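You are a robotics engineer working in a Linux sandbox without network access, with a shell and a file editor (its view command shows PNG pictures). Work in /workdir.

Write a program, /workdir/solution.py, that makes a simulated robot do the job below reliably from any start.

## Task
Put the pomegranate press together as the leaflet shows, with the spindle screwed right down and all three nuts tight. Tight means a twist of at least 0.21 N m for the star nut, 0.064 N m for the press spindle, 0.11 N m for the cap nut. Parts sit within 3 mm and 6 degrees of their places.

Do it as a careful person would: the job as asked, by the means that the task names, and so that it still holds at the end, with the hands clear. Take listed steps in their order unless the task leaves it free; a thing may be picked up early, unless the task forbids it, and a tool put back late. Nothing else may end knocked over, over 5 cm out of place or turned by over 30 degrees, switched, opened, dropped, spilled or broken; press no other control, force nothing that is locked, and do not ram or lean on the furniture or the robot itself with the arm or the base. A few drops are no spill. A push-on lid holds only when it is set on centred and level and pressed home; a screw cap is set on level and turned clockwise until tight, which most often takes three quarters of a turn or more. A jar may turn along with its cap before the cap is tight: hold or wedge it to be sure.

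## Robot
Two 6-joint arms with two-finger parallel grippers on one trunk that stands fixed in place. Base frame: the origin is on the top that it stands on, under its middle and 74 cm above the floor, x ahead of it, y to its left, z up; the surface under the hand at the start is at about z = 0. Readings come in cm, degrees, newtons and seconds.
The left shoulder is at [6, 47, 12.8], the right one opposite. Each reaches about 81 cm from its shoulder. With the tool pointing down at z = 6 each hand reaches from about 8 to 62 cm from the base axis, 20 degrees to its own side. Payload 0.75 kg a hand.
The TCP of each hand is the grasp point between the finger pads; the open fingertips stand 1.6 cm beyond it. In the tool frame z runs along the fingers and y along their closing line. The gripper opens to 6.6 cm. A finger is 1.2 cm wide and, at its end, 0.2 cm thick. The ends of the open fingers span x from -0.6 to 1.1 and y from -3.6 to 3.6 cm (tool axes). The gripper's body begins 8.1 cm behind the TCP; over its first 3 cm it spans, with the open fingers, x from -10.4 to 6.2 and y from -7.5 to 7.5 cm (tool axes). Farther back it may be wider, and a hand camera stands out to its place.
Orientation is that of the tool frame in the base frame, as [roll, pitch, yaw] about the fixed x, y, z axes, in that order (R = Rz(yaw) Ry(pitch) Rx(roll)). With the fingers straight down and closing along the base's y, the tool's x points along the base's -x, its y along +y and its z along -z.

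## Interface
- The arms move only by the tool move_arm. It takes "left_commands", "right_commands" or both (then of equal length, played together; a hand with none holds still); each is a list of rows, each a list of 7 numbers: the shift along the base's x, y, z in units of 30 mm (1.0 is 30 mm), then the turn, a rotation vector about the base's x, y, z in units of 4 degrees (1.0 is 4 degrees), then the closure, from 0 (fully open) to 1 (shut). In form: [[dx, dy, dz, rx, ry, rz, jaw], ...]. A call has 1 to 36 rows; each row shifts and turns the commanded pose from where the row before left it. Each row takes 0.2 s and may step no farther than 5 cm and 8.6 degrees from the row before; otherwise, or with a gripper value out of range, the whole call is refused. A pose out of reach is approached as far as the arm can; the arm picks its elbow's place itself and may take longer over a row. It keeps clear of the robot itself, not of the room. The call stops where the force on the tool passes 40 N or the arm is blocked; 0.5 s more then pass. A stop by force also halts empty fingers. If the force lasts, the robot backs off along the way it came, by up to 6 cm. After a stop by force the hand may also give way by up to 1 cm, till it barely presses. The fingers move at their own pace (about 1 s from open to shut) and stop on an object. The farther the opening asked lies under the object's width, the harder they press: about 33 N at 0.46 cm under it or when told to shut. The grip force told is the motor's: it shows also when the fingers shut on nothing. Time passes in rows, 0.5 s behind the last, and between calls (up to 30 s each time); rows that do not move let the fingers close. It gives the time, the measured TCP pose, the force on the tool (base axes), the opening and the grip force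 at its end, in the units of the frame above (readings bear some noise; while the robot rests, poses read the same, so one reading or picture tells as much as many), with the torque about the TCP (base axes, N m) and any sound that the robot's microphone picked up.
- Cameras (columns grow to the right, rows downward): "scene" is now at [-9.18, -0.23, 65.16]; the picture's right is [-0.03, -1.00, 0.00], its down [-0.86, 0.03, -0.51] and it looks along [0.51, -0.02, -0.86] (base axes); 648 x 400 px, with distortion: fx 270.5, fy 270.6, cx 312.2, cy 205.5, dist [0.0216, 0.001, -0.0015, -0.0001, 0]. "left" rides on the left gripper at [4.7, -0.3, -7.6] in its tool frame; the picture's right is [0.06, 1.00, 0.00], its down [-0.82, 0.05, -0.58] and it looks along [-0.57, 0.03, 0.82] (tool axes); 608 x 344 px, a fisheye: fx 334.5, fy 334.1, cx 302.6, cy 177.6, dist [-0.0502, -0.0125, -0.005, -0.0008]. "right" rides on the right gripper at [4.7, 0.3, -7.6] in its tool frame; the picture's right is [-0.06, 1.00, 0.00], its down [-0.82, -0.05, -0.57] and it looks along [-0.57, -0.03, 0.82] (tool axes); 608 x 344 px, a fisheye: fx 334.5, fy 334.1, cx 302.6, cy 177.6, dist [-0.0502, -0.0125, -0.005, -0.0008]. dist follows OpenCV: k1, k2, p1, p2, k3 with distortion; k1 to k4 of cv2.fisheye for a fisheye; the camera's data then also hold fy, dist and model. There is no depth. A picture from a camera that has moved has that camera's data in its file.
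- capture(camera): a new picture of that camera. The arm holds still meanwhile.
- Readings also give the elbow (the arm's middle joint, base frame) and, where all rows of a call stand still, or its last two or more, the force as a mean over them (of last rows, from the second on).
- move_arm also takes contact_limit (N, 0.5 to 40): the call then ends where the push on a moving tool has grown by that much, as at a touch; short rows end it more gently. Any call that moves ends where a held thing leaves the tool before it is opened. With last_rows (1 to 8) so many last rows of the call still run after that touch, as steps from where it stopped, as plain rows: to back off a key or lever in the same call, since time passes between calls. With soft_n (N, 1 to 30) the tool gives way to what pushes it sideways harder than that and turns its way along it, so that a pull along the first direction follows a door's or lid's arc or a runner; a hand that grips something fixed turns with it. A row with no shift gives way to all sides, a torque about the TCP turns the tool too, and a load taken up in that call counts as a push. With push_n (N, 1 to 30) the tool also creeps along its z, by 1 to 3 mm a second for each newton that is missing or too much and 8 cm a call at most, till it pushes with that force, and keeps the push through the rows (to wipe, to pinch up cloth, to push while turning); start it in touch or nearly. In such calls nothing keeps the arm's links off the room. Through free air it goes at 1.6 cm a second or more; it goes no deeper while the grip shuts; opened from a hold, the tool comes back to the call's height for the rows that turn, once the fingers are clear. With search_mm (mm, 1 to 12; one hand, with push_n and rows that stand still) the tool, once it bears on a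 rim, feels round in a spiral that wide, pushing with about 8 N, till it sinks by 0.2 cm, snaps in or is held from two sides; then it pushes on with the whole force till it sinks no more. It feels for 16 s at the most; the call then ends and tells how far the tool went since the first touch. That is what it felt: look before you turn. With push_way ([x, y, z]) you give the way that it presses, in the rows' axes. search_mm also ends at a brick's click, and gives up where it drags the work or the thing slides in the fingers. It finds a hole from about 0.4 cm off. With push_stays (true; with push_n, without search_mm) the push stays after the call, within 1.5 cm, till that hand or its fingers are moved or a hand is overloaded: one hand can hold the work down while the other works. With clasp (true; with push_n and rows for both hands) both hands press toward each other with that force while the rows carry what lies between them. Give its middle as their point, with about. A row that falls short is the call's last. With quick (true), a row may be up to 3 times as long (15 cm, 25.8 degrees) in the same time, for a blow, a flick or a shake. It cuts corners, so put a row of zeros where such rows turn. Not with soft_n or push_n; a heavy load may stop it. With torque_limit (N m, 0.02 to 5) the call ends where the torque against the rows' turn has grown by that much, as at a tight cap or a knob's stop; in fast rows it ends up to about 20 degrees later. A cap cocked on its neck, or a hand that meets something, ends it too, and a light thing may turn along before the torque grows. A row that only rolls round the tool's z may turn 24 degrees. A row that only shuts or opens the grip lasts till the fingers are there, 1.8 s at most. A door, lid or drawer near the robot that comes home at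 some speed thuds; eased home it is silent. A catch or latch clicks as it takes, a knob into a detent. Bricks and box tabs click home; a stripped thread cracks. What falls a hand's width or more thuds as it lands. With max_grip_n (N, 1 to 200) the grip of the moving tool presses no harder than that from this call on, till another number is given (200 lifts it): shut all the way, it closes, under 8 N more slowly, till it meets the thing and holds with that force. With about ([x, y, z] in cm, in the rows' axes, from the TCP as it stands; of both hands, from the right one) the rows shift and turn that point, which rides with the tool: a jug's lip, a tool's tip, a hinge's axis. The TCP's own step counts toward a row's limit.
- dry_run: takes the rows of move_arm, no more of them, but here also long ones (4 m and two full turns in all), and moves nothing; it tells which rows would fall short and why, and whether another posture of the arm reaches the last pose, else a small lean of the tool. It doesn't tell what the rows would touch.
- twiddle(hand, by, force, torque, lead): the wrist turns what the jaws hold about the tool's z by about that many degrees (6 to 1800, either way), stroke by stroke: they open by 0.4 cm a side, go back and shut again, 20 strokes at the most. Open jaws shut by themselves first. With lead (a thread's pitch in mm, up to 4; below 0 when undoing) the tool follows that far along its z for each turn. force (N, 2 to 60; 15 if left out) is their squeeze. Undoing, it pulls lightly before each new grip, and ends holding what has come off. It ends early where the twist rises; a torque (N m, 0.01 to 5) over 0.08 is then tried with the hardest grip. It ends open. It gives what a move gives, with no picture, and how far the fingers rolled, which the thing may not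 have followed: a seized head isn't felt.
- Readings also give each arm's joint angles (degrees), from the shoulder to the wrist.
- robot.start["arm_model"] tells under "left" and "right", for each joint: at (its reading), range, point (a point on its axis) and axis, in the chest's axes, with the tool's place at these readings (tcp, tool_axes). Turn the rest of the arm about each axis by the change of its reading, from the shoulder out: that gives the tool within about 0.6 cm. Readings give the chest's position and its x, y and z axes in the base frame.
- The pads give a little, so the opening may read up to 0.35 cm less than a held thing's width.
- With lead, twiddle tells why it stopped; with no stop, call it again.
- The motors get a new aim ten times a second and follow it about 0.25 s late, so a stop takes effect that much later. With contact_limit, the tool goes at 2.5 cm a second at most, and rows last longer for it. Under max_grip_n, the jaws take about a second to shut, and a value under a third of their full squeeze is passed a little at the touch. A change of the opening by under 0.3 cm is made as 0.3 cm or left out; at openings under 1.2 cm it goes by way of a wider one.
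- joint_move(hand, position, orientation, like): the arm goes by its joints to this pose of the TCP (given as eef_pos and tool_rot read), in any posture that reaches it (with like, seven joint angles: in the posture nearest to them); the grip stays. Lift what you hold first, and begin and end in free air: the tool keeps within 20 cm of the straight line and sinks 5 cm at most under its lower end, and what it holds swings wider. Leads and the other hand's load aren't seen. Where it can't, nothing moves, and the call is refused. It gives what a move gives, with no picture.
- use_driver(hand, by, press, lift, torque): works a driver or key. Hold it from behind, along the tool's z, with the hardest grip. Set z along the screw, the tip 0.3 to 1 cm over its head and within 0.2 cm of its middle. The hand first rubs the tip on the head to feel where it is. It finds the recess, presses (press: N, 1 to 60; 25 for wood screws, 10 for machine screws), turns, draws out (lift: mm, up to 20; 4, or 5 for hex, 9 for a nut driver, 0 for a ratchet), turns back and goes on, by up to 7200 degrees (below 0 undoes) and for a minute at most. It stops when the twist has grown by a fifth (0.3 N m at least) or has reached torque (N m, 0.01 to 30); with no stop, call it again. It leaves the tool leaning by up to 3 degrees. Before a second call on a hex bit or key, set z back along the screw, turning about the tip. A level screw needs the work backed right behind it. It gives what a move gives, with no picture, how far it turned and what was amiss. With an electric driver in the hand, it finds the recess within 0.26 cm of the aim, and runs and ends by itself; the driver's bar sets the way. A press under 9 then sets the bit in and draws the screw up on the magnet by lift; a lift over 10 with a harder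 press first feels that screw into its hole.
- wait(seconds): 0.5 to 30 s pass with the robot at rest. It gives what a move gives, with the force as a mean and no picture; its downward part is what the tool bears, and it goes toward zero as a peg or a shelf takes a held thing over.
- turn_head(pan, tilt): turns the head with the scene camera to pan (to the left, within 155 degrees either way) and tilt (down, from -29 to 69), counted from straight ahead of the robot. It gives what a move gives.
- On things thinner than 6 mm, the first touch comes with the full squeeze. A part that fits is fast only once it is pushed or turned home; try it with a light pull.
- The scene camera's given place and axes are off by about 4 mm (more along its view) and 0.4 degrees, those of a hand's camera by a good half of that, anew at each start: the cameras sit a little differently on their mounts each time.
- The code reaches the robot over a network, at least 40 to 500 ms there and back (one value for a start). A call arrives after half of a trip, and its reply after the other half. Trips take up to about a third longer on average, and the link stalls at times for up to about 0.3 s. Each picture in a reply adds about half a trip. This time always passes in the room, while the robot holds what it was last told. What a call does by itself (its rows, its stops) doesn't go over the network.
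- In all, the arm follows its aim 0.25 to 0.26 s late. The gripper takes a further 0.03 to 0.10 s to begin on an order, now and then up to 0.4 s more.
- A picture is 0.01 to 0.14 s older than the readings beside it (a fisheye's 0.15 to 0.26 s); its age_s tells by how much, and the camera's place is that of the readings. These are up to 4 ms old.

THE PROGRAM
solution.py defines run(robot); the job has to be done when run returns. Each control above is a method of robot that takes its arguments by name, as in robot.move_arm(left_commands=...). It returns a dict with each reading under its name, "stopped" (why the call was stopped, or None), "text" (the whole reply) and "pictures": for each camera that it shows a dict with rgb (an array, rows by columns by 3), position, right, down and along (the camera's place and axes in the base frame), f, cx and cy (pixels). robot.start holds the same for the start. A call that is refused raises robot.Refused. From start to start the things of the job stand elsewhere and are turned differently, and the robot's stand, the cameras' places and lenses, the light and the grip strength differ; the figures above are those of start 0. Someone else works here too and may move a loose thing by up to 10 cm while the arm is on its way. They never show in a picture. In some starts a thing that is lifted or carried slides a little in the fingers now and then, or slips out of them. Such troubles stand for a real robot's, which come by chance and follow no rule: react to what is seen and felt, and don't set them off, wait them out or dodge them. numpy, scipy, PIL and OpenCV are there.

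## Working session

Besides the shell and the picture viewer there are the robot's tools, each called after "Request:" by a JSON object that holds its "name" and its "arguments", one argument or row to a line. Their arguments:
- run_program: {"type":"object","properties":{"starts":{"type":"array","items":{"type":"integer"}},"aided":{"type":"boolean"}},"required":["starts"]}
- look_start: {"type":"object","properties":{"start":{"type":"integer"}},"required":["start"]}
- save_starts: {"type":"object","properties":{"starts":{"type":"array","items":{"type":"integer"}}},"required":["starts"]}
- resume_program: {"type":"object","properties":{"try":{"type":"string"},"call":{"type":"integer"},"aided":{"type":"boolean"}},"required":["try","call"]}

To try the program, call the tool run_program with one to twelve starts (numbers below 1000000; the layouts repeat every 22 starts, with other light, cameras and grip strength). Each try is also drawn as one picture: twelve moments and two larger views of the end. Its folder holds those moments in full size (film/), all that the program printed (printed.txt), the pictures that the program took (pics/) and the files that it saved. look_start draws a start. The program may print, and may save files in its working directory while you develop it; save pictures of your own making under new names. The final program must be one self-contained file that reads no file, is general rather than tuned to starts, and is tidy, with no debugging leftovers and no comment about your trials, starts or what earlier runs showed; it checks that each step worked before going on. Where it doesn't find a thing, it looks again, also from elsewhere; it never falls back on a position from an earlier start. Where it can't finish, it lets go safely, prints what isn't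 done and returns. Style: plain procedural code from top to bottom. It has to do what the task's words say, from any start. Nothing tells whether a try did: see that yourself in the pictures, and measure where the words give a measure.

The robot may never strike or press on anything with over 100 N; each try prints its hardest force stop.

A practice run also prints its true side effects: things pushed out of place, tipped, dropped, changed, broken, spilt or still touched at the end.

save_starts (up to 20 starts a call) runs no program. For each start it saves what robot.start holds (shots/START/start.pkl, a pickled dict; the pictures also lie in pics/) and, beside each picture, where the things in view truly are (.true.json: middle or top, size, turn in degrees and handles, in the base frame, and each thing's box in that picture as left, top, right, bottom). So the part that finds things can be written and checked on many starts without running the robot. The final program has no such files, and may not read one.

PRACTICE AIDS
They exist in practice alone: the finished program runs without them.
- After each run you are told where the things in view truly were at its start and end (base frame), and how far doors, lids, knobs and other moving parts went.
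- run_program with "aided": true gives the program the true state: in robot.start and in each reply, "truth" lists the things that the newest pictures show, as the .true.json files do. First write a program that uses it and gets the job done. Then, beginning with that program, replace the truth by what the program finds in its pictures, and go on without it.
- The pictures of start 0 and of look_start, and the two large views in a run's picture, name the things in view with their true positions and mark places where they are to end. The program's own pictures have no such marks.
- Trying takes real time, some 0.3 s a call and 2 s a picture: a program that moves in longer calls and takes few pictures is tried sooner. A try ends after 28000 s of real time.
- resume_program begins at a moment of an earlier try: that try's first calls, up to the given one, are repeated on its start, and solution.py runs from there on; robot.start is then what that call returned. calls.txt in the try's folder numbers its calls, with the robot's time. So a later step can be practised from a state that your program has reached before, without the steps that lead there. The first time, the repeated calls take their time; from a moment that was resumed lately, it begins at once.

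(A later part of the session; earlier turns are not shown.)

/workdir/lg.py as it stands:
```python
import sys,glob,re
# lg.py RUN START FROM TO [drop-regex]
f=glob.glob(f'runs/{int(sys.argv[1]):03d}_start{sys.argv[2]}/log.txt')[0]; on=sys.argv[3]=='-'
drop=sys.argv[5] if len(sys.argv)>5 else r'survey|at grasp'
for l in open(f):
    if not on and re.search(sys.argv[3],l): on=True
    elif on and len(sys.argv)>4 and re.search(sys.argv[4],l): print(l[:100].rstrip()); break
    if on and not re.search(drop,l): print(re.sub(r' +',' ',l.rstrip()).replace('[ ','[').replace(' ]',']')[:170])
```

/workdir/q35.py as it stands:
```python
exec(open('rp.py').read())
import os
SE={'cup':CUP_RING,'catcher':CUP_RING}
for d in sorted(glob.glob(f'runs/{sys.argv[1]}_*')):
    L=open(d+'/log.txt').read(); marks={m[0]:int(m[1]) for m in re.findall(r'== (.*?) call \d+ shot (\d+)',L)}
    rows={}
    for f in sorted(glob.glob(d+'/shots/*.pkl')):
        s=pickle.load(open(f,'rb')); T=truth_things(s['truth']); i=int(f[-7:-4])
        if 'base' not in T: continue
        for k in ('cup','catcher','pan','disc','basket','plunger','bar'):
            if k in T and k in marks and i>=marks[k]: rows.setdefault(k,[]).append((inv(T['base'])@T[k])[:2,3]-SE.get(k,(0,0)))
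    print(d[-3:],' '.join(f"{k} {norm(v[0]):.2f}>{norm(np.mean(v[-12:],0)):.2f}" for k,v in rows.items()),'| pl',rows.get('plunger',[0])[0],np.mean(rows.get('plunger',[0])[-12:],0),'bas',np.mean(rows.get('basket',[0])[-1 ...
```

Request:
{"name": "run_program", "arguments": {
  "starts": [231,232,233,234,235,236,237,238,239,240,241,242],
  "aided": true
}}

```text
start 231: the program ran to its end; ended at 1919 s after 920 calls; force stops 0; side effects: none; picture: runs/038_start231/film.png
truly, at the start (base frame, cm): press base middle [32.8, -17.7, 9.5], turned -87.0 degrees; juice cup middle [29.3, -38.6, 2.0], turned -146.0 degrees; seed catcher middle [17.8, -9.3, 1.0], turned -103.0 degrees; juice pan middle [44.2, 10.2, 0.8], turned 77.0 degrees; drain disc middle [28.2, -3.7, 0.6], turned 177.0 degrees; press basket middle [29.3, 5.7, 2.8], turned 114.0 degrees; press plunger middle [30.0, 17.3, 2.9], turned -78.0 degrees; spacer tube middle [47.8, -30.2, 5.3], turned -90.0 degrees; spacer tube middle [47.8, -35.2, 5.3], turned -90.0 degrees; crossbar middle [46.5, -18.3, 0.9], turned 86.0 degrees; hand grip middle [21.1, -45.0, 0.6], turned 180.0 degrees; star nut middle [36.1, -31.3, 0.9], turned -69.0 degrees; star nut middle [36.1, -37.1, 0.9], turned 88.0 degrees; press spindle middle [65.3, -25.8, 1.3], turned 54.0 degrees; cap nut middle [35.9, -46.1, 0.9], turned 130.0 degrees; leaflet middle [63.3, 4.0, 13.3], turned -90.0 degrees
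truly, at the end (base frame, cm): press base middle [32.8, -17.8, 9.5], turned -87.0 degrees; juice cup middle [27.8, -18.0, 3.4], turned 96.0 degrees; seed catcher middle [27.8, -18.1, 4.7], turned -11.0 degrees; juice pan middle [34.7, -17.6, 7.0], turned -87.0 degrees; press basket middle [36.1, -17.5, 9.4], turned -34.0 degrees; press plunger middle [36.0, -17.5, 10.7], turned -180.0 degrees; spacer tube middle [35.8, -10.9, 11.2], turned 85.0 degrees; spacer tube middle [36.4, -24.4, 11.2], turned -79.0 degrees; crossbar middle [36.1, -17.5, 16.7], turned -87.0 degrees; washer middle [36.5, -24.4, 17.6], turned -51.0 degrees; hand grip middle [36.1, -17.5, 20.4], turned -109.0 degrees; star nut middle [35.8, -10.8, 18.6], turned -145.0 degrees; star nut middle [36.5, -24.4, 18.6], turned 81.0 degrees; press spindle middle [36.1, -17.5, 17.9], turned -113.0 degrees; cap nut middle [36.1, -17.5, 21.9], turned -95.0 degrees; glazed scallop middle [27.4, 47.2, 1.4], turned 90.0 degrees
['== cap call 919 shot 170 t=1912.0'] ['The press is put together.']

start 232: the program ran to its end; ended at 2738 s after 1030 calls; force stops 0; side effects: none; picture: runs/038_start232/film.png
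truly, at the start (base frame, cm): press base middle [35.9, -8.5, 9.5], turned -85.0 degrees; juice cup middle [58.1, -19.0, 2.0], turned -173.0 degrees; seed catcher middle [13.0, -18.2, 1.0], turned 0.0 degrees; juice pan middle [37.0, 11.4, 0.8], turned -88.0 degrees; drain disc middle [16.5, -8.1, 0.6], turned 33.0 degrees; press basket middle [23.4, 11.3, 2.8], turned 51.0 degrees; press plunger middle [6.5, 13.4, 2.9], turned -10.0 degrees; spacer tube middle [41.9, -25.1, 5.3], turned -89.0 degrees; spacer tube middle [41.9, -30.1, 5.3], turned -89.0 degrees; crossbar middle [28.8, -34.1, 0.9], turned -101.0 degrees; washer middle [42.1, -40.9, 1.7], turned -89.0 degrees; washer middle [42.2, -45.5, 1.7], turned -89.0 degrees; hand grip middle [18.9, -39.5, 0.6], turned 97.0 degrees; star nut middle [35.6, -23.3, 0.9], turned 94.0 degrees; star nut middle [35.6, -36.0, 0.9], turned 96.0 degrees; press spindle middle [44.6, -34.9, 2.1], turned 152.0 degrees
truly, at the end (base frame, cm): press base middle [33.7, -11.4, 9.5], turned -66.0 degrees; juice cup middle [29.2, -13.4, 3.4], turned -155.0 degrees; seed catcher middle [29.3, -13.3, 4.7], turned 39.0 degrees; juice pan middle [35.5, -10.6, 7.0], turned -66.0 degrees; press basket middle [37.0, -9.9, 9.4], turned -32.0 degrees; press plunger middle [37.1, -9.9, 10.7], turned -130.0 degrees; spacer tube middle [34.1, -3.7, 11.2], turned 61.0 degrees; spacer tube middle [39.7, -16.2, 11.2], turned 91.0 degrees; crossbar middle [36.9, -9.9, 16.7], turned 114.0 degrees; washer middle [34.1, -3.7, 17.6], turned 137.0 degrees; washer middle [39.6, -16.1, 17.6], turned -166.0 degrees; hand grip middle [36.9, -9.9, 20.4], turned 126.0 degrees; star nut middle [39.6, -16.2, 18.6], turned -176.0 degrees; star nut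 middle [34.1, -3.8, 18.6], turned -156.0 degrees; press spindle middle [36.9, -9.9, 17.9], turned -148.0 degrees; cap nut middle [36.9, -9.9, 21.9], turned 102.0 degrees
['== cap call 1029 shot 186 t=2728.8'] ['Trouble: the plunger does not sit in the fingers as it should.', 'The press is put together.']

start 233: the program ran to its end; ended at 2217 s after 983 calls; force stops 0; side effects: none; picture: runs/038_start233/film.png
truly, at the start (base frame, cm): press base middle [33.2, -10.1, 9.5], turned -78.0 degrees; juice cup middle [19.3, -26.6, 2.0], turned -102.0 degrees; seed catcher middle [18.0, -18.4, 1.0], turned -105.0 degrees; juice pan middle [42.3, 12.8, 0.8], turned -88.0 degrees; drain disc middle [23.8, 17.0, 0.6], turned 157.0 degrees; press basket middle [12.3, 12.9, 2.8], turned -156.0 degrees; press plunger middle [34.2, 26.7, 2.9], turned -176.0 degrees; spacer tube middle [47.3, -25.2, 5.3], turned -91.0 degrees; spacer tube middle [47.2, -30.2, 5.3], turned -91.0 degrees; crossbar middle [34.4, -31.5, 0.9], turned -90.0 degrees; washer middle [47.0, -41.0, 1.7], turned -91.0 degrees; washer middle [46.9, -45.6, 1.7], turned -91.0 degrees; hand grip middle [24.0, -47.9, 0.6], turned 167.0 degrees; star nut middle [39.2, -25.4, 0.9], turned 94.0 degrees; star nut middle [40.4, -31.1, 0.9], turned -15.0 degrees; press spindle middle [60.6, -38.1, 1.3], turned 119.0 degrees
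truly, at the end (base frame, cm): press base middle [32.3, -11.6, 9.5], turned -71.0 degrees; juice cup middle [27.5, -13.2, 3.4], turned 67.0 degrees; seed catcher middle [27.5, -13.1, 4.7], turned 34.0 degrees; juice pan middle [34.0, -11.0, 7.0], turned -71.0 degrees; press basket middle [35.5, -10.6, 9.4], turned -61.0 degrees; press plunger middle [35.5, -10.5, 10.7], turned 25.0 degrees; spacer tube middle [33.3, -4.0, 11.2], turned 72.0 degrees; spacer tube middle [37.6, -16.9, 11.2], turned -175.0 degrees; crossbar middle [35.6, -10.6, 16.7], turned -71.0 degrees; hand grip middle [35.5, -10.6, 20.4], turned -87.0 degrees; star nut middle [33.3, -4.1, 18.6], turned -167.0 degrees; star nut middle [37.7, -17.0, 18.6], turned 144.0 degrees; press spindle middle [35.6, -10.6, 17.9], turned -176.0 degrees; cap nut middle [35.6, -10.6, 21.9], turned 26.0 degrees; oil cruet middle [21.0, -61.0, 3.8], turned -90.0 degrees; glazed scallop middle [27.4, 52.2, 1.4], turned 90.0 degrees
['== cap call 982 shot 179 t=2209.4'] ['Trouble: the catcher is not where it was seen.', 'The press is put together.']

start 234: the program ran to its end; ended at 2163 s after 934 calls; force stops 0; side effects: none; picture: runs/038_start234/film.png
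truly, at the start (base frame, cm): press base middle [29.3, -16.6, 9.5], turned -95.0 degrees; juice cup middle [59.5, -45.9, 2.0], turned 108.0 degrees; seed catcher middle [16.8, -32.3, 1.0], turned 19.0 degrees; juice pan middle [41.8, 6.8, 0.8], turned 68.0 degrees; drain disc middle [14.4, -9.8, 0.6], turned -43.0 degrees; press basket middle [26.3, 2.6, 2.8], turned -103.0 degrees; press plunger middle [25.7, 17.9, 2.9], turned 34.0 degrees; spacer tube middle [46.4, -29.5, 5.3], turned -90.0 degrees; spacer tube middle [46.4, -34.5, 5.3], turned -90.0 degrees; crossbar middle [30.0, -36.2, 0.9], turned -76.0 degrees; washer middle [46.4, -45.3, 1.7], turned -90.0 degrees; hand grip middle [20.6, -46.7, 0.6], turned -101.0 degrees; star nut middle [45.7, -12.8, 0.9], turned -16.0 degrees; star nut middle [45.9, -23.8, 0.9], turned -144.0 degrees; press spindle middle [52.3, -35.4, 1.3], turned 46.0 degrees; cap nut middle [39.6, -41.2, 0.9], turned 50.0 degrees
truly, at the end (base frame, cm): press base middle [29.3, -16.6, 9.5], turned -95.0 degrees; juice cup middle [24.3, -16.2, 3.4], turned 174.0 degrees; seed catcher middle [24.4, -16.1, 4.7], turned 32.0 degrees; juice pan middle [31.1, -16.7, 7.0], turned -95.0 degrees; press basket middle [32.5, -16.8, 9.4], turned 43.0 degrees; press plunger middle [32.4, -16.8, 10.7], turned -49.0 degrees; spacer tube middle [33.4, -10.1, 11.2], turned -88.0 degrees; spacer tube middle [32.1, -23.6, 11.2], turned 113.0 degrees; crossbar middle [32.6, -17.0, 16.7], turned 85.0 degrees; washer middle [32.1, -23.7, 17.6], turned 75.0 degrees; hand grip middle [32.6, -17.0, 20.4], turned 23.0 degrees; star nut middle [32.0, -23.7, 18.6], turned 100.0 degrees; star nut middle [33.3, -10.1, 18.6], turned 148.0 degrees; press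 spindle middle [32.6, -17.0, 17.9], turned -63.0 degrees; cap nut middle [32.6, -17.0, 21.9], turned 89.0 degrees; glazed scallop middle [27.5, 47.2, 1.4], turned 90.0 degrees
['== cap call 933 shot 174 t=2153.3'] ['Trouble: no free way to a pose.', 'The press is put together.']

start 235: the program ran to its end; ended at 2424 s after 1063 calls; force stops 0; side effects: none; picture: runs/038_start235/film.png
truly, at the start (base frame, cm): press base middle [27.9, -6.2, 9.5], turned -103.0 degrees; juice cup middle [42.6, -3.3, 2.0], turned -5.0 degrees; seed catcher middle [19.3, -25.4, 1.0], turned -88.0 degrees; juice pan middle [36.7, 18.0, 0.8], turned 66.0 degrees; drain disc middle [18.8, 18.1, 0.6], turned -51.0 degrees; press basket middle [12.0, 7.5, 2.8], turned -173.0 degrees; press plunger middle [19.3, 30.7, 2.9], turned 76.0 degrees; spacer tube middle [41.5, -24.5, 5.3], turned -90.0 degrees; spacer tube middle [41.5, -29.5, 5.3], turned -90.0 degrees; crossbar middle [52.4, -28.7, 0.9], turned -81.0 degrees; washer middle [41.4, -40.3, 1.7], turned -90.0 degrees; washer middle [41.4, -44.9, 1.7], turned -90.0 degrees; hand grip middle [23.6, -49.9, 0.6], turned -51.0 degrees; star nut middle [30.5, -28.9, 0.9], turned 112.0 degrees; star nut middle [33.0, -35.0, 0.9], turned -15.0 degrees; press spindle middle [41.4, -35.0, 4.9], turned -90.0 degrees
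truly, at the end (base frame, cm): press base middle [26.0, -9.3, 9.5], turned -102.0 degrees; juice cup middle [21.1, -8.2, 3.4], turned 132.0 degrees; seed catcher middle [21.2, -8.2, 4.7], turned -147.0 degrees; juice pan middle [27.8, -9.6, 7.0], turned -102.0 degrees; press basket middle [29.2, -10.0, 9.4], turned 161.0 degrees; press plunger middle [29.3, -10.0, 10.7], turned -12.0 degrees; spacer tube middle [30.8, -3.3, 11.2], turned 70.0 degrees; spacer tube middle [27.8, -16.6, 11.2], turned 160.0 degrees; crossbar middle [29.2, -10.0, 16.7], turned -102.0 degrees; hand grip middle [29.2, -10.1, 20.4], turned 62.0 degrees; star nut middle [27.8, -16.6, 18.6], turned 156.0 degrees; star nut middle [30.8, -3.3, 18.6], turned -166.0 degrees; cap nut middle [29.2, -10.0, 21.9], turned -19.0 degrees; tasting pick middle [40.3, 53.4, 4.3], turned -90.0 degrees; tasting pick middle [40.3, 48.9, 4.3], turned -90.0 degrees; glazed scallop middle [22.4, 52.2, 1.4], turned 90.0 degrees
['== cap call 1062 shot 200 t=2415.1'] ['The press is put together.']

start 236: the program ran to its end; ended at 2614 s after 1095 calls; force stops 0; side effects: none; picture: runs/038_start236/film.png
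truly, at the start (base frame, cm): press base middle [32.0, -6.1, 9.5], turned -93.0 degrees; juice cup middle [17.9, -15.3, 2.0], turned 14.0 degrees; seed catcher middle [51.1, -45.8, 1.0], turned -8.0 degrees; juice pan middle [34.2, 13.1, 0.8], turned -179.0 degrees; drain disc middle [10.2, 25.2, 0.6], turned -34.0 degrees; press basket middle [17.4, 14.0, 2.8], turned 107.0 degrees; press plunger middle [34.5, 26.9, 2.9], turned 16.0 degrees; spacer tube middle [48.7, -17.6, 5.3], turned -89.0 degrees; spacer tube middle [48.8, -22.6, 5.3], turned -89.0 degrees; crossbar middle [22.7, -31.4, 0.9], turned 58.0 degrees; washer middle [49.0, -33.4, 1.7], turned -89.0 degrees; washer middle [49.0, -38.0, 1.7], turned -89.0 degrees; hand grip middle [23.4, -44.5, 0.6], turned 177.0 degrees; star nut middle [37.2, -33.6, 0.9], turned -5.0 degrees; star nut middle [36.6, -39.2, 0.9], turned -27.0 degrees; press spindle middle [52.9, -29.9, 1.3], turned -44.0 degrees
truly, at the end (base frame, cm): press base middle [29.7, -11.4, 9.5], turned -80.0 degrees; juice cup middle [24.8, -12.3, 3.4], turned 71.0 degrees; seed catcher middle [24.9, -12.4, 4.7], turned -109.0 degrees; juice pan middle [31.5, -10.9, 7.0], turned -80.0 degrees; press basket middle [33.0, -10.6, 9.4], turned -107.0 degrees; press plunger middle [33.0, -10.7, 10.7], turned 176.0 degrees; spacer tube middle [31.8, -4.0, 11.2], turned 78.0 degrees; spacer tube middle [34.3, -17.5, 11.2], turned -18.0 degrees; crossbar middle [33.0, -10.8, 16.7], turned 100.0 degrees; washer middle [31.8, -4.1, 17.6], turned -56.0 degrees; washer middle [34.2, -17.4, 17.6], turned 82.0 degrees; hand grip middle [33.0, -10.8, 20.4], turned -64.0 degrees; star nut middle [31.8, -4.1, 18.6], turned -174.0 degrees; star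 nut middle [34.3, -17.4, 18.6], turned -169.0 degrees; press spindle middle [33.0, -10.8, 17.9], turned -153.0 degrees; cap nut middle [33.0, -10.8, 21.9], turned 121.0 degrees
['== cap call 1094 shot 216 t=2605.4'] ['Trouble: the fingers did not close on the washer 2.', 'Trouble: the washer 2 is not where it was seen.', 'Trouble: the fingers did not close on the washer 2.', 'Trouble: the fingers did not close on the washer 2.', 'Trouble: the fingers did not close on the washer 2.', 'Trouble: the fingers did not close on the washer 2.', 'Trouble: the washer 2 is not where it was seen.', "Trouble: the spindle can't be taken that way."]

start 237: the program ran to its end; ended at 2148 s after 1002 calls; force stops 0; side effects: none; picture: runs/038_start237/film.png
truly, at the start (base frame, cm): press base middle [32.1, -15.0, 9.5], turned -90.0 degrees; juice cup middle [55.1, -22.6, 2.0], turned 33.0 degrees; seed catcher middle [45.5, -18.4, 1.0], turned 102.0 degrees; juice pan middle [36.6, 8.6, 0.8], turned 53.0 degrees; drain disc middle [37.7, 29.1, 0.6], turned 152.0 degrees; press basket middle [14.1, -7.4, 2.8], turned 9.0 degrees; press plunger middle [17.8, 7.1, 2.9], turned -91.0 degrees; spacer tube middle [50.7, -30.2, 5.3], turned -96.0 degrees; spacer tube middle [50.2, -35.2, 5.3], turned -96.0 degrees; crossbar middle [34.8, -39.5, 0.9], turned -88.0 degrees; washer middle [49.0, -46.0, 1.7], turned -96.0 degrees; washer middle [48.6, -50.5, 1.7], turned -96.0 degrees; hand grip middle [22.6, -32.5, 0.6], turned -131.0 degrees; star nut middle [41.7, -31.8, 0.9], turned 79.0 degrees; star nut middle [35.7, -27.8, 0.9], turned 95.0 degrees; press spindle middle [49.6, -40.7, 4.9], turned -96.0 degrees
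truly, at the end (base frame, cm): press base middle [32.2, -15.0, 9.5], turned -91.0 degrees; juice cup middle [27.2, -14.9, 3.4], turned -111.0 degrees; seed catcher middle [27.2, -14.8, 4.7], turned -64.0 degrees; juice pan middle [34.1, -14.9, 7.0], turned -91.0 degrees; drain disc middle [35.7, -15.0, 7.2], turned -74.0 degrees; press basket middle [35.7, -15.0, 9.4], turned -160.0 degrees; press plunger middle [35.6, -15.0, 10.7], turned -32.0 degrees; spacer tube middle [35.7, -8.2, 11.2], turned -94.0 degrees; spacer tube middle [35.5, -21.8, 11.2], turned 110.0 degrees; crossbar middle [35.6, -15.0, 16.7], turned 89.0 degrees; hand grip middle [35.5, -15.0, 20.4], turned -119.0 degrees; star nut middle [35.7, -8.3, 18.6], turned 172.0 degrees; star nut middle [35.5, -21.9, 18.6], turned 34.0 degrees; press spindle middle [35.6, -15.0, 17.9], turned 59.0 degrees; cap nut middle [35.6, -15.0, 21.9], turned -74.0 degrees; glazed scallop middle [27.4, 47.2, 1.4], turned 90.0 degrees
['== cap call 1001 shot 180 t=2141.0'] ["Trouble: the star 2 can't be taken that way.", 'The press is put together.']

start 238: the program ran to its end; ended at 2176 s after 1016 calls; force stops 0; side effects: none; picture: runs/038_start238/film.png
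truly, at the start (base frame, cm): press base middle [30.3, -7.0, 9.5], turned -83.0 degrees; juice cup middle [26.2, -24.3, 2.0], turned 99.0 degrees; seed catcher middle [8.5, -16.0, 1.0], turned -143.0 degrees; juice pan middle [45.0, 13.3, 0.8], turned 95.0 degrees; drain disc middle [30.4, 27.5, 0.6], turned 94.0 degrees; press basket middle [24.4, 8.1, 2.8], turned -83.0 degrees; press plunger middle [14.4, 16.0, 2.9], turned 140.0 degrees; spacer tube middle [46.5, -24.5, 5.3], turned -90.0 degrees; spacer tube middle [46.5, -29.5, 5.3], turned -90.0 degrees; crossbar middle [46.7, -6.1, 0.9], turned 114.0 degrees; washer middle [46.4, -40.3, 1.7], turned -90.0 degrees; washer middle [46.4, -44.9, 1.7], turned -90.0 degrees; hand grip middle [20.9, -45.6, 0.6], turned -127.0 degrees; star nut middle [49.5, -18.7, 0.9], turned -129.0 degrees; star nut middle [39.1, -37.9, 0.9], turned 111.0 degrees; press spindle middle [61.0, -32.8, 1.3], turned -10.0 degrees
truly, at the end (base frame, cm): press base middle [28.7, -9.4, 9.5], turned -74.0 degrees; juice cup middle [23.9, -10.7, 3.4], turned 174.0 degrees; seed catcher middle [23.9, -10.7, 4.7], turned 147.0 degrees; juice pan middle [30.5, -8.8, 7.0], turned -74.0 degrees; drain disc middle [32.0, -8.4, 7.2], turned 62.0 degrees; press basket middle [31.9, -8.4, 9.4], turned 85.0 degrees; press plunger middle [31.8, -8.3, 10.7], turned 22.0 degrees; spacer tube middle [30.2, -1.9, 11.2], turned 84.0 degrees; spacer tube middle [33.8, -15.1, 11.2], turned -6.0 degrees; crossbar middle [32.0, -8.4, 16.7], turned 106.0 degrees; hand grip middle [32.0, -8.4, 20.4], turned -25.0 degrees; star nut middle [30.2, -1.9, 18.6], turned 80.0 degrees; star nut middle [33.8, -15.0, 18.6], turned 148.0 degrees; cap nut middle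 [32.0, -8.4, 21.9], turned -158.0 degrees; oil cruet middle [21.0, -61.0, 3.8], turned -90.0 degrees; glazed scallop middle [27.4, 52.2, 1.4], turned 90.0 degrees
['== cap call 1015 shot 182 t=2168.3'] ['Trouble: the washer 1 does not sit in the fingers as it should.', 'The press is put together.']

start 239: the program ran to its end; ended at 2157 s after 987 calls; force stops 0; side effects: none; picture: runs/038_start239/film.png
truly, at the start (base frame, cm): press base middle [29.3, -9.9, 9.5], turned -1.0 degrees; juice cup middle [43.1, -11.7, 2.0], turned -78.0 degrees; seed catcher middle [22.3, -28.2, 1.0], turned 72.0 degrees; juice pan middle [39.2, 16.8, 0.8], turned -86.0 degrees; drain disc middle [12.7, 15.6, 0.6], turned -31.0 degrees; press basket middle [10.9, -7.5, 2.8], turned -159.0 degrees; press plunger middle [24.4, 20.0, 2.9], turned 120.0 degrees; spacer tube middle [41.5, -24.5, 5.3], turned -90.0 degrees; spacer tube middle [41.5, -29.5, 5.3], turned -90.0 degrees; crossbar middle [29.5, -31.5, 0.9], turned -90.0 degrees; washer middle [41.5, -40.3, 1.7], turned -90.0 degrees; washer middle [41.5, -44.9, 1.7], turned -90.0 degrees; hand grip middle [12.7, -24.1, 0.6], turned -30.0 degrees; star nut middle [41.8, -18.4, 0.9], turned -174.0 degrees; star nut middle [34.3, -39.8, 0.9], turned -92.0 degrees; press spindle middle [47.6, -29.8, 1.3], turned -119.0 degrees
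truly, at the end (base frame, cm): press base middle [29.3, -9.9, 9.5], turned -1.0 degrees; juice cup middle [29.1, -14.9, 3.4], turned -171.0 degrees; seed catcher middle [29.0, -15.0, 4.7], turned -53.0 degrees; juice pan middle [29.4, -8.2, 7.0], turned -1.0 degrees; drain disc middle [29.4, -6.6, 7.2], turned 33.0 degrees; press basket middle [29.4, -6.7, 9.4], turned -28.0 degrees; press plunger middle [29.3, -6.7, 10.7], turned 163.0 degrees; spacer tube middle [22.5, -6.3, 11.2], turned 155.0 degrees; crossbar middle [29.4, -6.5, 16.7], turned 178.0 degrees; hand grip middle [29.4, -6.5, 20.4], turned -78.0 degrees; star nut middle [22.5, -6.4, 18.6], turned 61.0 degrees; star nut middle [36.1, -6.7, 18.6], turned 89.0 degrees; cap nut middle [29.4, -6.5, 21.9], turned -42.0 degrees; tasting pick middle [40.3, 53.4, 4.3], turned -90.0 degrees; tasting pick middle [40.3, 48.9, 4.3], turned -90.0 degrees; glazed scallop middle [22.4, 52.2, 1.4], turned 90.0 degrees
['== cap call 986 shot 181 t=2149.1'] ['Trouble: the disc slipped out of the fingers.', 'Trouble: the disc slipped out of the fingers.', 'The press is put together.']

start 240: the program ran to its end; ended at 2281 s after 1081 calls; force stops 0; side effects: none; picture: runs/038_start240/film.png
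truly, at the start (base frame, cm): press base middle [39.1, -8.9, 9.5], turned -1.0 degrees; juice cup middle [17.7, -17.0, 2.0], turned -96.0 degrees; seed catcher middle [21.6, -42.2, 1.0], turned -157.0 degrees; juice pan middle [41.3, 19.8, 0.8], turned 63.0 degrees; drain disc middle [7.3, 16.6, 0.6], turned -9.0 degrees; press basket middle [23.4, -5.6, 2.8], turned -63.0 degrees; press plunger middle [18.5, 5.3, 2.9], turned 140.0 degrees; spacer tube middle [46.5, -24.5, 5.3], turned -90.0 degrees; spacer tube middle [46.5, -29.5, 5.3], turned -90.0 degrees; crossbar middle [14.9, -31.6, 0.9], turned -18.0 degrees; washer middle [46.5, -40.3, 1.7], turned -90.0 degrees; washer middle [46.5, -44.9, 1.7], turned -90.0 degrees; hand grip middle [32.3, -35.9, 0.6], turned 154.0 degrees; star nut middle [29.7, -23.4, 0.9], turned 85.0 degrees; star nut middle [36.2, -26.9, 0.9], turned 79.0 degrees; press spindle middle [60.0, -32.7, 1.3], turned -177.0 degrees
truly, at the end (base frame, cm): press base middle [35.1, -12.5, 9.5], turned -34.0 degrees; juice cup middle [32.3, -16.6, 3.4], turned 125.0 degrees; seed catcher middle [32.4, -16.6, 4.7], turned -22.0 degrees; juice pan middle [36.1, -11.1, 7.0], turned -34.0 degrees; drain disc middle [37.0, -9.8, 7.2], turned -86.0 degrees; press basket middle [37.0, -9.7, 9.4], turned -140.0 degrees; press plunger middle [37.0, -9.7, 10.7], turned 138.0 degrees; spacer tube middle [31.4, -6.0, 11.2], turned 153.0 degrees; spacer tube middle [42.7, -13.6, 11.2], turned 33.0 degrees; crossbar middle [37.0, -9.6, 16.7], turned 146.0 degrees; hand grip middle [37.0, -9.6, 20.4], turned -37.0 degrees; star nut middle [31.4, -5.9, 18.6], turned 47.0 degrees; star nut middle [42.6, -13.5, 18.6], turned -103.0 degrees; cap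 nut middle [37.0, -9.6, 21.9], turned 132.0 degrees; glazed scallop middle [27.4, 52.2, 1.4], turned 90.0 degrees; oil cruet middle [21.0, -61.0, 3.8], turned -90.0 degrees
['== cap call 1080 shot 201 t=2274.5'] ['Trouble: the pan is not where it was seen.', 'Trouble: the disc slipped out of the fingers.', 'The press is put together.']

start 241: the program ran to its end; ended at 2312 s after 992 calls; force stops 0; side effects: none; picture: runs/038_start241/film.png
truly, at the start (base frame, cm): press base middle [29.5, -15.7, 9.5], turned 174.0 degrees; juice cup middle [4.8, -28.5, 2.0], turned -121.0 degrees; seed catcher middle [48.9, -25.1, 1.0], turned 90.0 degrees; juice pan middle [34.3, 6.0, 0.8], turned -178.0 degrees; drain disc middle [25.8, 23.7, 0.6], turned -145.0 degrees; press basket middle [17.7, 0.1, 2.8], turned -67.0 degrees; press plunger middle [11.4, 16.6, 2.9], turned 91.0 degrees; spacer tube middle [41.5, -29.5, 5.3], turned -90.0 degrees; spacer tube middle [41.5, -34.5, 5.3], turned -90.0 degrees; crossbar middle [14.8, -18.8, 0.9], turned 97.0 degrees; washer middle [41.4, -45.3, 1.7], turned -90.0 degrees; washer middle [41.4, -49.9, 1.7], turned -90.0 degrees; hand grip middle [20.3, -36.8, 0.6], turned 120.0 degrees; star nut middle [33.2, -29.5, 0.9], turned 95.0 degrees; star nut middle [32.2, -39.9, 0.9], turned -88.0 degrees; press spindle middle [49.2, -46.8, 1.3], turned 93.0 degrees
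truly, at the end (base frame, cm): press base middle [29.9, -15.8, 9.5], turned 177.0 degrees; juice cup middle [30.2, -10.7, 3.4], turned 53.0 degrees; seed catcher middle [30.3, -10.7, 4.7], turned 154.0 degrees; juice pan middle [29.9, -17.6, 7.0], turned 177.0 degrees; drain disc middle [29.9, -19.1, 7.2], turned 166.0 degrees; press basket middle [29.9, -19.1, 9.4], turned -17.0 degrees; press plunger middle [29.8, -19.1, 10.7], turned 151.0 degrees; spacer tube middle [36.6, -19.5, 11.2], turned 35.0 degrees; spacer tube middle [22.9, -18.8, 11.2], turned -71.0 degrees; crossbar middle [29.8, -19.1, 16.7], turned 177.0 degrees; hand grip middle [29.8, -19.1, 20.4], turned 163.0 degrees; star nut middle [23.0, -18.8, 18.6], turned -144.0 degrees; star nut middle [36.6, -19.5, 18.6], turned -35.0 degrees; cap nut middle [29.8, -19.1, 21.9], turned -15.0 degrees; tasting pick middle [40.3, 48.4, 4.3], turned -90.0 degrees; tasting pick middle [40.3, 43.9, 4.3], turned -90.0 degrees
['== cap call 991 shot 185 t=2304.3'] ['Trouble: the pan slipped out of the fingers.', 'The press is put together.']

start 242: the program ran to its end; ended at 2375 s after 980 calls; force stops 0; side effects: none; picture: runs/038_start242/film.png
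truly, at the start (base frame, cm): press base middle [27.1, -10.0, 9.5], turned -90.0 degrees; juice cup middle [42.8, -11.2, 2.0], turned 121.0 degrees; seed catcher middle [11.7, -17.1, 1.0], turned 45.0 degrees; juice pan middle [37.5, 13.5, 0.8], turned 110.0 degrees; drain disc middle [12.8, -6.9, 0.6], turned -10.0 degrees; press basket middle [17.8, 7.4, 2.8], turned 115.0 degrees; press plunger middle [20.3, 29.2, 2.9], turned 85.0 degrees; spacer tube middle [41.4, -24.5, 5.3], turned -90.0 degrees; spacer tube middle [41.4, -29.5, 5.3], turned -90.0 degrees; crossbar middle [44.0, -52.0, 0.9], turned -2.0 degrees; washer middle [41.4, -40.3, 1.7], turned -90.0 degrees; washer middle [41.4, -44.9, 1.7], turned -90.0 degrees; hand grip middle [21.9, -46.6, 0.6], turned -102.0 degrees; star nut middle [40.6, -18.2, 0.9], turned 133.0 degrees; star nut middle [35.2, -32.5, 0.9], turned 90.0 degrees; press spindle middle [45.8, -38.2, 1.3], turned 1.0 degrees
truly, at the end (base frame, cm): press base middle [27.0, -10.0, 9.5], turned -90.0 degrees; juice cup middle [22.0, -9.9, 3.4], turned 149.0 degrees; seed catcher middle [22.0, -9.8, 4.7], turned 134.0 degrees; juice pan middle [28.9, -10.0, 7.0], turned -90.0 degrees; press basket middle [30.3, -10.0, 9.4], turned 86.0 degrees; press plunger middle [30.4, -10.0, 10.7], turned -140.0 degrees; spacer tube middle [30.4, -3.3, 11.2], turned 67.0 degrees; spacer tube middle [30.5, -16.9, 11.2], turned -113.0 degrees; crossbar middle [30.4, -10.0, 16.7], turned -90.0 degrees; hand grip middle [30.4, -10.0, 20.4], turned -13.0 degrees; star nut middle [30.5, -3.2, 18.6], turned -27.0 degrees; star nut middle [30.4, -16.8, 18.6], turned 4.0 degrees; press spindle middle [30.4, -10.0, 17.9], turned -105.0 degrees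; cap nut middle [30.4, -10.0, 21.9], turned -111.0 degrees; tasting pick middle [40.3, 53.4, 4.3], turned -90.0 degrees; tasting pick middle [40.3, 48.9, 4.3], turned -90.0 degrees
['== cap call 979 shot 185 t=2366.2'] ['Trouble: the hand does not get to the grip.', 'Trouble: the cap is not where it was seen.', 'The press is put together.']
```

```bash
cd /workdir; cp -r src old/src_038; python q35.py 38; tail -3 runs/038_start236/printed.txt; python lg.py 38 236 '== washer 1' '== washer 2' | cut -c1-200 | head -120
```

```text
['== cap call 1094 shot 216 t=2605.4'] ['Trouble: the fingers did not close on the washer 2.', 'Trouble: the washer 2 is not where it was seen.', 'Trouble: the fingers did not close on the washer 2.', 'Trouble: the fingers did not close on the washer 2.', 'Trouble: the fingers did not close on the washer 2.', 'Trouble: the fingers did not close on the washer 2.', 'Trouble: the washer 2 is not where it was seen.', "Trouble: the spindle can't be taken that way."]
== washer 1 call 486 shot 116 t=1191.0
 grasp 1.99
 look 0.42 0.35 [2.88 0.44 -0.02] 0
 look 0.4 0.4 [-0.04 -0.01 0.01] 0
 look 0.41 0.18 [-0.01 -0. 0.04] 0
 !! 495 move_arm stopped in row 2 (right hand): the held thing left the tool; the commanded pose is now the measured one []
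Trouble: the fingers did not close on the washer 2.
 ? call 496 shot 119 t 1212.4 est [51.86 -37.37 1.61] [([31.9, -4.1, 17.6], 0), ([51.8, -37.5, 1.6], 0)]
 grasp 1.99
 look 0.23 0.75 [-0.63 1.44 -0.04] 0
Trouble: the washer 2 is not where it was seen.
 ? call 504 shot 121 t 1234.8 est [48.72 -37.7 1.59] [([31.9, -4.1, 17.6], 0), ([48.3, -36.2, 0.8], 0)]
 grasp 1.99
 look 0.24 0.75 [-0.59 1.49 -0.04] 0
 look 0.24 0.73 [0.38 0.01 -0.03] 0
 look 0.25 0.7 [0.06 -0.04 -0.05] 0
Trouble: the fingers did not close on the washer 2.
 ? call 516 shot 125 t 1266.0 est [48.55 -36.25 1.47] [([31.9, -4.1, 17.6], 0), ([48.3, -36.2, 0.8], 0)]
 grasp 1.99
 look 0.33 0.8 [-0.62 1.61 -0.07] 0
 look 0.27 0.79 [0.3 0.26 -0.07] 0
 look 0.24 0.74 [-0.06 0.03 -0.07] 0
Trouble: the fingers did not close on the washer 2.
 ? call 534 shot 129 t 1309.0 est [48.32 -35.81 1.38] [([31.9, -4.1, 17.6], 0), ([48.3, -36.2, 0.8], 0)]
 grasp 1.99
 look 0.29 0.79 [-0.63 1.65 -0.05] 0
 look 0.27 0.79 [0.3 0.2 -0.06] 0
 look 0.24 0.75 [-0.05 0.02 -0.08] 0
Trouble: the fingers did not close on the washer 2.
 ? call 550 shot 133 t 1347.7 est [48.32 -35.83 1.39] [([31.9, -4.1, 17.6], 0), ([48.3, -36.2, 0.8], 0)]
 grasp 1.99
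 look 0.29 0.79 [-0.67 1.62 -0.05] 0
 look 0.24 0.74 [0.13 0.22 -0.04] 0
 look 0.21 0.73 [0.2 0.07 -0.03] 0
Trouble: the fingers did not close on the washer 2.
 ? call 571 shot 137 t 1393.8 est [48.37 -35.79 1.46] [([31.9, -4.1, 17.6], 0), ([48.5, -36.1, 0.8], 0)]
 grasp 1.99
 look 0.22 0.73 [-0.6 1.47 -0.03] 0
Trouble: the washer 2 is not where it was seen.
 ? call 579 shot 139 t 1417.7 est [49.22 -37.11 1.59] [([31.9, -4.1, 17.6], 0), ([48.9, -35.6, 0.8], 0)]
 sweep ['washer 2'] {}
 sweep ['washer 2'] {}
 sweep ['washer 2'] {'washer 2': 0.23}
 grasp 0.96
 look 0.31 0.77 [0.46 -0.1 -0.06] 0
 look 0.31 0.59 [-0.01 0.17 -0.07] 0
 look 0.28 0.74 [-0. -0.02 -0.06] 0
 gap 1.39 33.4
 held 0.31 14 [-0.1 -0.01 -0.62 0. -0.05 2.15]
 line up 0.47 [0.55 -0.01 1.92 3.38 179.88 -0.]
 held 0.3 14 [-0.02 0. 0.05 -0.02 -0.03 -0.68]
 est-true (mid) [-0.06 0.08 -0.22] tilt 0.1 1.0 yaw
 down 0.8 0.13 0.77 [0.05 -0.13] [-1.8, -1.7, -1.6]
 held 0.28 40 [-0.02 -0. 0.01 -0.01 -0.32 -0.07]
 threaded 0.28 [-0.72 -0.72] 1.7 | true [6.77 -0.13 18.5] tilt 1 yaw 162 base [33.1 -10.8 -80.]
 down 0.3 0 0.19 [0.06 -0.18] [4.8, 6.2, 2.2]
 held 0.25 40 [0. -0. 0.03 -0.01 -0.25 0.46]
 threaded 0.25 [-1.27 -1.27] 0.7 | true [6.67 -0.11 17.9] tilt 1 yaw 162 base [33.1 -10.8 -80.]
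 seated 0.34@0.01 0.31@0.11 0.18@0.84 [-0.07 -0.03] | true [6.77 -0.13 17.6] tilt 0 yaw 162 base [33.1 -10.8 -80.]
== washer 2 call 620 shot 153 t=1512.6
```

```bash
cd /workdir && cat src/j_take.py
```

```text
from i_find import *
# ---------------------------------------------------------------- how each part is held and where it goes


def part(width, pinch, grips, seats, entry, turn=15, force=200, opening=2.0, leans=(0, 10, 20, 30, 40, -10, -20),
         lift=1.5, slack=0.0):
    """width: across the fingers; pinch: the point between the pads that does the gripping; grips: (x, y, z, azimuth) on
    the part; seats: its places on the base; entry: the height at which it meets its guide; turn: its symmetry;
    slack: how far over its seat it is let go."""
    return Record(width=width, pinch=np.array(pinch, float), grips=grips, seats=seats, entry=entry, turn=turn,
                  force=force, opening=min(width + opening, FULL_GAP), leans=leans, lift=lift, slack=slack)


def on_rods(z):
    return [(x, 0, z) for x in RODS]


BESIDE_EARS = [(*xy, 1.2, bearing(xy) + side) for xy in circle(4.56, 12)[[1, 5, 7, 11]] for side in (-90, 90)]
SLANTS = (45, 55, 35, 65, 25, -45, -55, -35, -65)
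PARTS = {
    "cup": part(4.72, (0.3, 0, 0.5), [(0, 0, 2.9, 0)], [(*CUP_RING, 1.4)], 1.7, force=12),
    "catcher": part(5.42, (0.3, 0, 0.7), [(0, 0, 1.9, 0)], [(*CUP_RING, 3.65)], 5.4, force=12),
    "pan": part(0.24, (0.4, 0, 1.05), BESIDE_EARS, [(0, 0, 6.2)], ROD_TOP, turn=360, leans=(0, 10, -10, 20)),
    "disc": part(5.44, (0.4, 0, 1.25), [(0, 0, 0.65, 0)], [(0, 0, 6.62)], 7.5, force=20, leans=(0, 8, -8)),
    "basket": part(0.23, (0.3, 0, 0.5), [(0, 2.95, 4.6, 0), (0, -2.95, 4.6, 0)], [(0, 0, 6.62)], 7.85),
    "plunger": part(1.6, (0.3, 0, 0.5), [(0, 0, 5.0, 0)], [(0, 0, 7.82)], 12.15, force=20),
    "tube": part(1.6, (0.3, 0, 0.5), [(0, 0, 5.2, 0), (0, 0, 7.5, 0)], on_rods(6.62), ROD_TOP, lift=3.5),
    "bar": part(3.18, (0.3, 0, 0.7), [(x, 0, 1.3, 0) for x in (0, -3, 3)], [(0, 0, 15.72)], ROD_TOP, turn=180),
    "washer": part(1.6, (0.45, 0, 1.3), [(0, 0, 0.1, 0)], on_rods(17.5), ROD_TOP, opening=1.2, slack=0.6),
    "star": part(3.0, (0.2, 0, 0.9), [(0, 0, 1.15, 90)], on_rods(17.7), ROD_TOP, turn=60, force=20, opening=1.6,
                 leans=(0, 10, -10, 20), slack=0.9),
    "spindle": part(2.6, (0.3, 0, 0.9), [(0, 0, 5.0, 0)], [(0, 0, 13.8)], 17.5, opening=1.4, leans=SLANTS, lift=3.5,
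                    slack=1.5),
    "grip": part(5.6, (0.3, 0, 1.25), [(0, 0, 0.65, 0)], [(0, 0, 19.8)], 22.0, turn=30, force=20, leans=(0, 8, -8)),
    "cap": part(2.2, (0.3, 0, 1.15), [(0, 0, 0.85, 0)], [(0, 0, 21.0)], 22.0, leans=(0, 10, -10), slack=0.65),
    "loose washer": part(1.6, (0.45, 0, 1.3), [(0, 0, 0.55, 0)], on_rods(17.5), ROD_TOP, opening=1.2, leans=(0,), slack=0.6),
    "lying tube": part(1.6, (0.3, 0, 1.15), [(0, 0, 5.2, 0)], on_rods(6.62), ROD_TOP, leans=SLANTS, lift=2.5),
}
BY_THE_SHAFT = part(1.13, (0.4, 0, 1.15), [(0, 0, z, 0) for z in (2.6, 1.9, 1.2)], [], 0, opening=1.0, lift=2.5)


def set_goal(thing):
    """Chooses how the part is to be held and where it goes, by how it stands now."""
    thing.lying = tilt_of(world(thing)) > 45 or thing.kind == "spindle"
    state = "lying " if thing.lying else "" if thing.racked else "loose "
    thing.spec = PARTS.get(state + thing.kind, PARTS[thing.kind])
    thing.seat = thing.spec.seats[thing.number]
    thing.depth = thing.spec.entry - thing.seat[2]
    thing.hover = thing.depth + (2.8 if is_keyed(thing) else 1.8)


# ---------------------------------------------------------------- taking parts up


def grasp_pose(spec, grip, lean):
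    """The tool's pose in the part's axes."""
    return tool_pose(grip[:3], grip[3], lean) @ pose(-spec.pinch)


def ease(arm, room, poses, floor=0.0):
    """How comfortable a set of tool poses is: below zero if one of them is blocked or out of reach."""
    if poses[0][2, 2] > -0.3 or apply(poses[0], room.hand[:, :3])[:, 2].min() < floor + 0.22:
        return -9.0
    angles = [motor_angles(arm, T) for T in poses]
    if not all(within_limits(q, 1.5) for q in angles):
        return -9.0
    slack = min(np.minimum(q - JOINT_LOW, JOINT_HIGH - q).min() for q in angles)
    gap = min(clearance(room, T) for T in poses)
    return gap + 0.1 if gap < 0.3 else min(gap, 1.5) + min(slack, 15) / 15 + 0.5 - max(abs(q[3]) for q in angles) / 180


def room_for(job, arm, thing, spec):
    """The surroundings of the open hand at a part. The fingers may reach into the pan once that is on the base."""
    pan = job.things["pan"]
    return surroundings(job, arm, [thing] + [pan] * pan.done, spec.opening, load=False)


def pick_choices(job, arm, thing, spec, grasp, place):
    """The tool's poses that take the part from this place with this grasp. Those that have failed count less."""
    room, floor = room_for(job, arm, thing, spec), min(apply(place, thing.shape.corners)[:, 2].min(), 0)
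    choices = []
    for turn in range(0, 360, spec.turn):
        T = place @ spin(turn) @ grasp
        failures = sum(norm(as_six(inv(T) @ failed) / (3, 3, 3, 25, 25, 40)) < 1 for failed in thing.failed)
        choices.append((ease(arm, room, [T, raised(T, 3), raised(T, 6)], floor) * 0.5 ** failures, T))
    return choices


def seat_choices(job, arm, thing, grasp):
    """The tool's poses that have the part on its seat with this grasp."""
    room = room_for(job, arm, thing, thing.spec)
    heights = np.linspace(1, thing.hover, 4)
    turns = range(0, 360, thing.spec.turn if is_keyed(thing) else 15)
    poses = [thing.holder.T @ pose(thing.seat) @ spin(turn) @ grasp for turn in turns]
    return [(ease(arm, room, [raised(T, h) for h in heights]), T) for T in poses]


def choose_grasp(job, arm, thing, place):
    """The tool's pose that takes the part from this place so that it can be put on its seat."""
    spec, choices = thing.spec, []
    for rank, lean in enumerate(spec.leans):
        for order, grip in enumerate(spec.grips):
            grasp = grasp_pose(spec, grip, lean)
            score, T = best_of(pick_choices(job, arm, thing, spec, grasp, place))
            if score > 0:
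                score = min(score, best_of(seat_choices(job, arm, thing, grasp))[0])
                choices.append((score * 0.9 ** rank * 0.99 ** order, T))
        if best_of(choices)[0] > 3 * 0.9 ** (rank + 1):
            break
    return best_of(choices)


def neighbours(job, thing):
    centre = world(thing)[:3, 3]
    return [other for other in job.things.values() if other is not thing and other.seen
            and norm(world(other)[:3, 3] - centre) < 25]


def examine(job, thing):
    """Finds out from two sides how a part that has fallen lies."""
    middle, others, views, found = middle_of(thing.shape, thing.T), neighbours(job, thing), [], []
    arm, rest = looking_arm(job, middle), LOOKS[thing.kind].rest
    for side in (-45, 45):
        bring_camera(job, arm, middle, 18, tool_pose(middle, bearing(middle - SHOULDER[arm.side]) + side))
        views.append(hand_view(job, arm))
    park(job, job.arms["left"])
    for view, second in (views, views[::-1]):
        for match, T in fallen_poses(view, thing, thing.T, others, 2.8)[:4]:
            found.append((np.sqrt(match * match_on_table(second, thing, T, others, 0.8)[0]), T))
    match, T = best_of(found)
    print('  examined', round(match, 2), middle_of(thing.shape, T), round(tilt_of(T)), [(round(m, 2), round(tilt_of(U))) for m, U in found])  #DBG
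    if match < 0.8 * LOOKS[thing.kind].sure:
        raise lose_sight(thing)
    standing = T @ inv(rest)
    thing.fallen, thing.measured = tilt_of(standing) > 4 or standing[2, 3] > 0.5, True
    thing.T = T if thing.fallen else flat(*standing[:2, 3], 0, yaw_of(standing)) @ rest


def measure_loose(job, arm, thing, radius, turns=(0,)):
    """Fits a loose part to a new picture; it counts as lost if it isn't there."""
    view, others = hand_view(job, arm), neighbours(job, thing)
    match, T = match_on_table(view, thing, thing.T, others, radius, turns)
    colour = colour_match(view, thing.kind, T, others, job.edge)
    print('  look', round(match, 2), round(colour, 2), (T - thing.T)[:3, 3], round(wrap(yaw_of(T) - yaw_of(thing.T))))  #DBG
    if match < (LOOKS[thing.kind].sure if radius > 1 else 0.12) or match * colour < 0.03:
        raise lose_sight(thing)
    thing.T, thing.measured = T, True


def look_closely(job, arm, thing, T):
    """Measures the part from a pose like the one that is to take it."""
    set_gap(job, arm, FULL_GAP)
    if is_lying_spindle(thing):
        return measure_spindle(job, arm, thing)
    size = np.ptp(apply(thing.T, thing.shape.corners), axis=0).max()
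    bring_camera(job, arm, middle_of(thing.shape, thing.T), 13 + 0.5 * size, T @ nod(max(0, 125 - tilt_of(T @ arm.mount))))
    if tilt_of(thing.T) > 20:
        turns = (-10, -5, 0, 5, 10, 173, 180, 187)
    else:
        turns = (0,) if thing.kind in ROUND else ANY_TURN.get(thing.kind, (-10, -5, 0, 5, 10))
    measure_loose(job, arm, thing, 2.8, turns)


def take(job, arm, thing, spec, T):
    """Looks at the part, grips it with the tool at about this pose, and lifts it."""
    grasp = inv(thing.T) @ T
    look_closely(job, arm, thing, T)
    score, T = best_of([(score - 0.02 * norm(rotvec(other @ inv(T))), other)
                        for score, other in pick_choices(job, arm, thing, spec, grasp, thing.T) if score > -0.1])
    if T is None:
        raise Trouble(f"the {thing.name} can't be taken that way")
    thing.failed.append(T)
    grasp, before = inv(thing.T) @ T, thing.T
    set_gap(job, arm, spec.opening)
    top = apply(thing.T, thing.shape.corners)[:, 2].max()
    above = raised(T, max(top + 2.6 - T[2, 3], 2))
    approach(job, arm, above)
    settle(job, arm, above, tolerance=0.2)
    measure_loose(job, arm, thing, 0.8)
    T = raised(thing.T @ grasp, (before - thing.T)[2, 3] / 2)
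    slide(job, arm, T, 0.5)
    settle(job, arm, T, spec.pinch, 0.12)
    measure_loose(job, arm, thing, 0.4)
    print('  at grasp', (inv(hand_pose(arm)) @ thing.T - inv(grasp))[:3, 3], miss(arm, T))  #DBG
    if norm(miss(arm, T, spec.pinch)[:3]) > 0.6:
        raise Trouble(f"the hand does not get to the {thing.name}")
    if spec is PARTS["loose washer"]:
        slide(job, arm, raised(T, -0.55), 0.15, free=False)
    lift = thing.spec.entry + 1 - thing.T[2, 3] if is_over_seat(thing) and thing.T[2, 3] > 1 else spec.lift
    pinch(job, arm, thing, spec, grasp)
    thing.failed.pop()
    thing.not_at.clear()
    rise(job, arm, max(lift, spec.lift))


def close_on(job, arm, thing, spec, force):
    """Shuts the fingers, and makes sure that they have the part between them."""
    set_gap(job, arm, 0, force)
    if not max(spec.width - (0.6 if thing.kind == "star" else 0.37), 0.1) < arm.gap < spec.width + 0.35:
        set_gap(job, arm, spec.opening)
        raise Trouble(f"the fingers did not close on the {thing.name}")


def pinch(job, arm, thing, spec, grasp):
    """Takes hold of the part, which draws it into the middle between the fingers."""
    held = inv(hand_pose(arm)) @ world(thing)
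    held[1, 3] -= apply(held @ grasp, spec.pinch)[1]
    close_on(job, arm, thing, spec, spec.force)
    print('  gap', arm.gap, job.reply[arm.side + '_finger_force'])  #DBG
    hold = frame(pose(spec.pinch) @ nod(bearing(held[[2, 0], 2])), parent=arm.hand)
    thing.T, thing.parent = inv(hold.T) @ held, hold
    thing.racked = thing.measured = thing.fallen = False
    arm.load, arm.load_gap, thing.held_match = thing, arm.gap, 1.0
```

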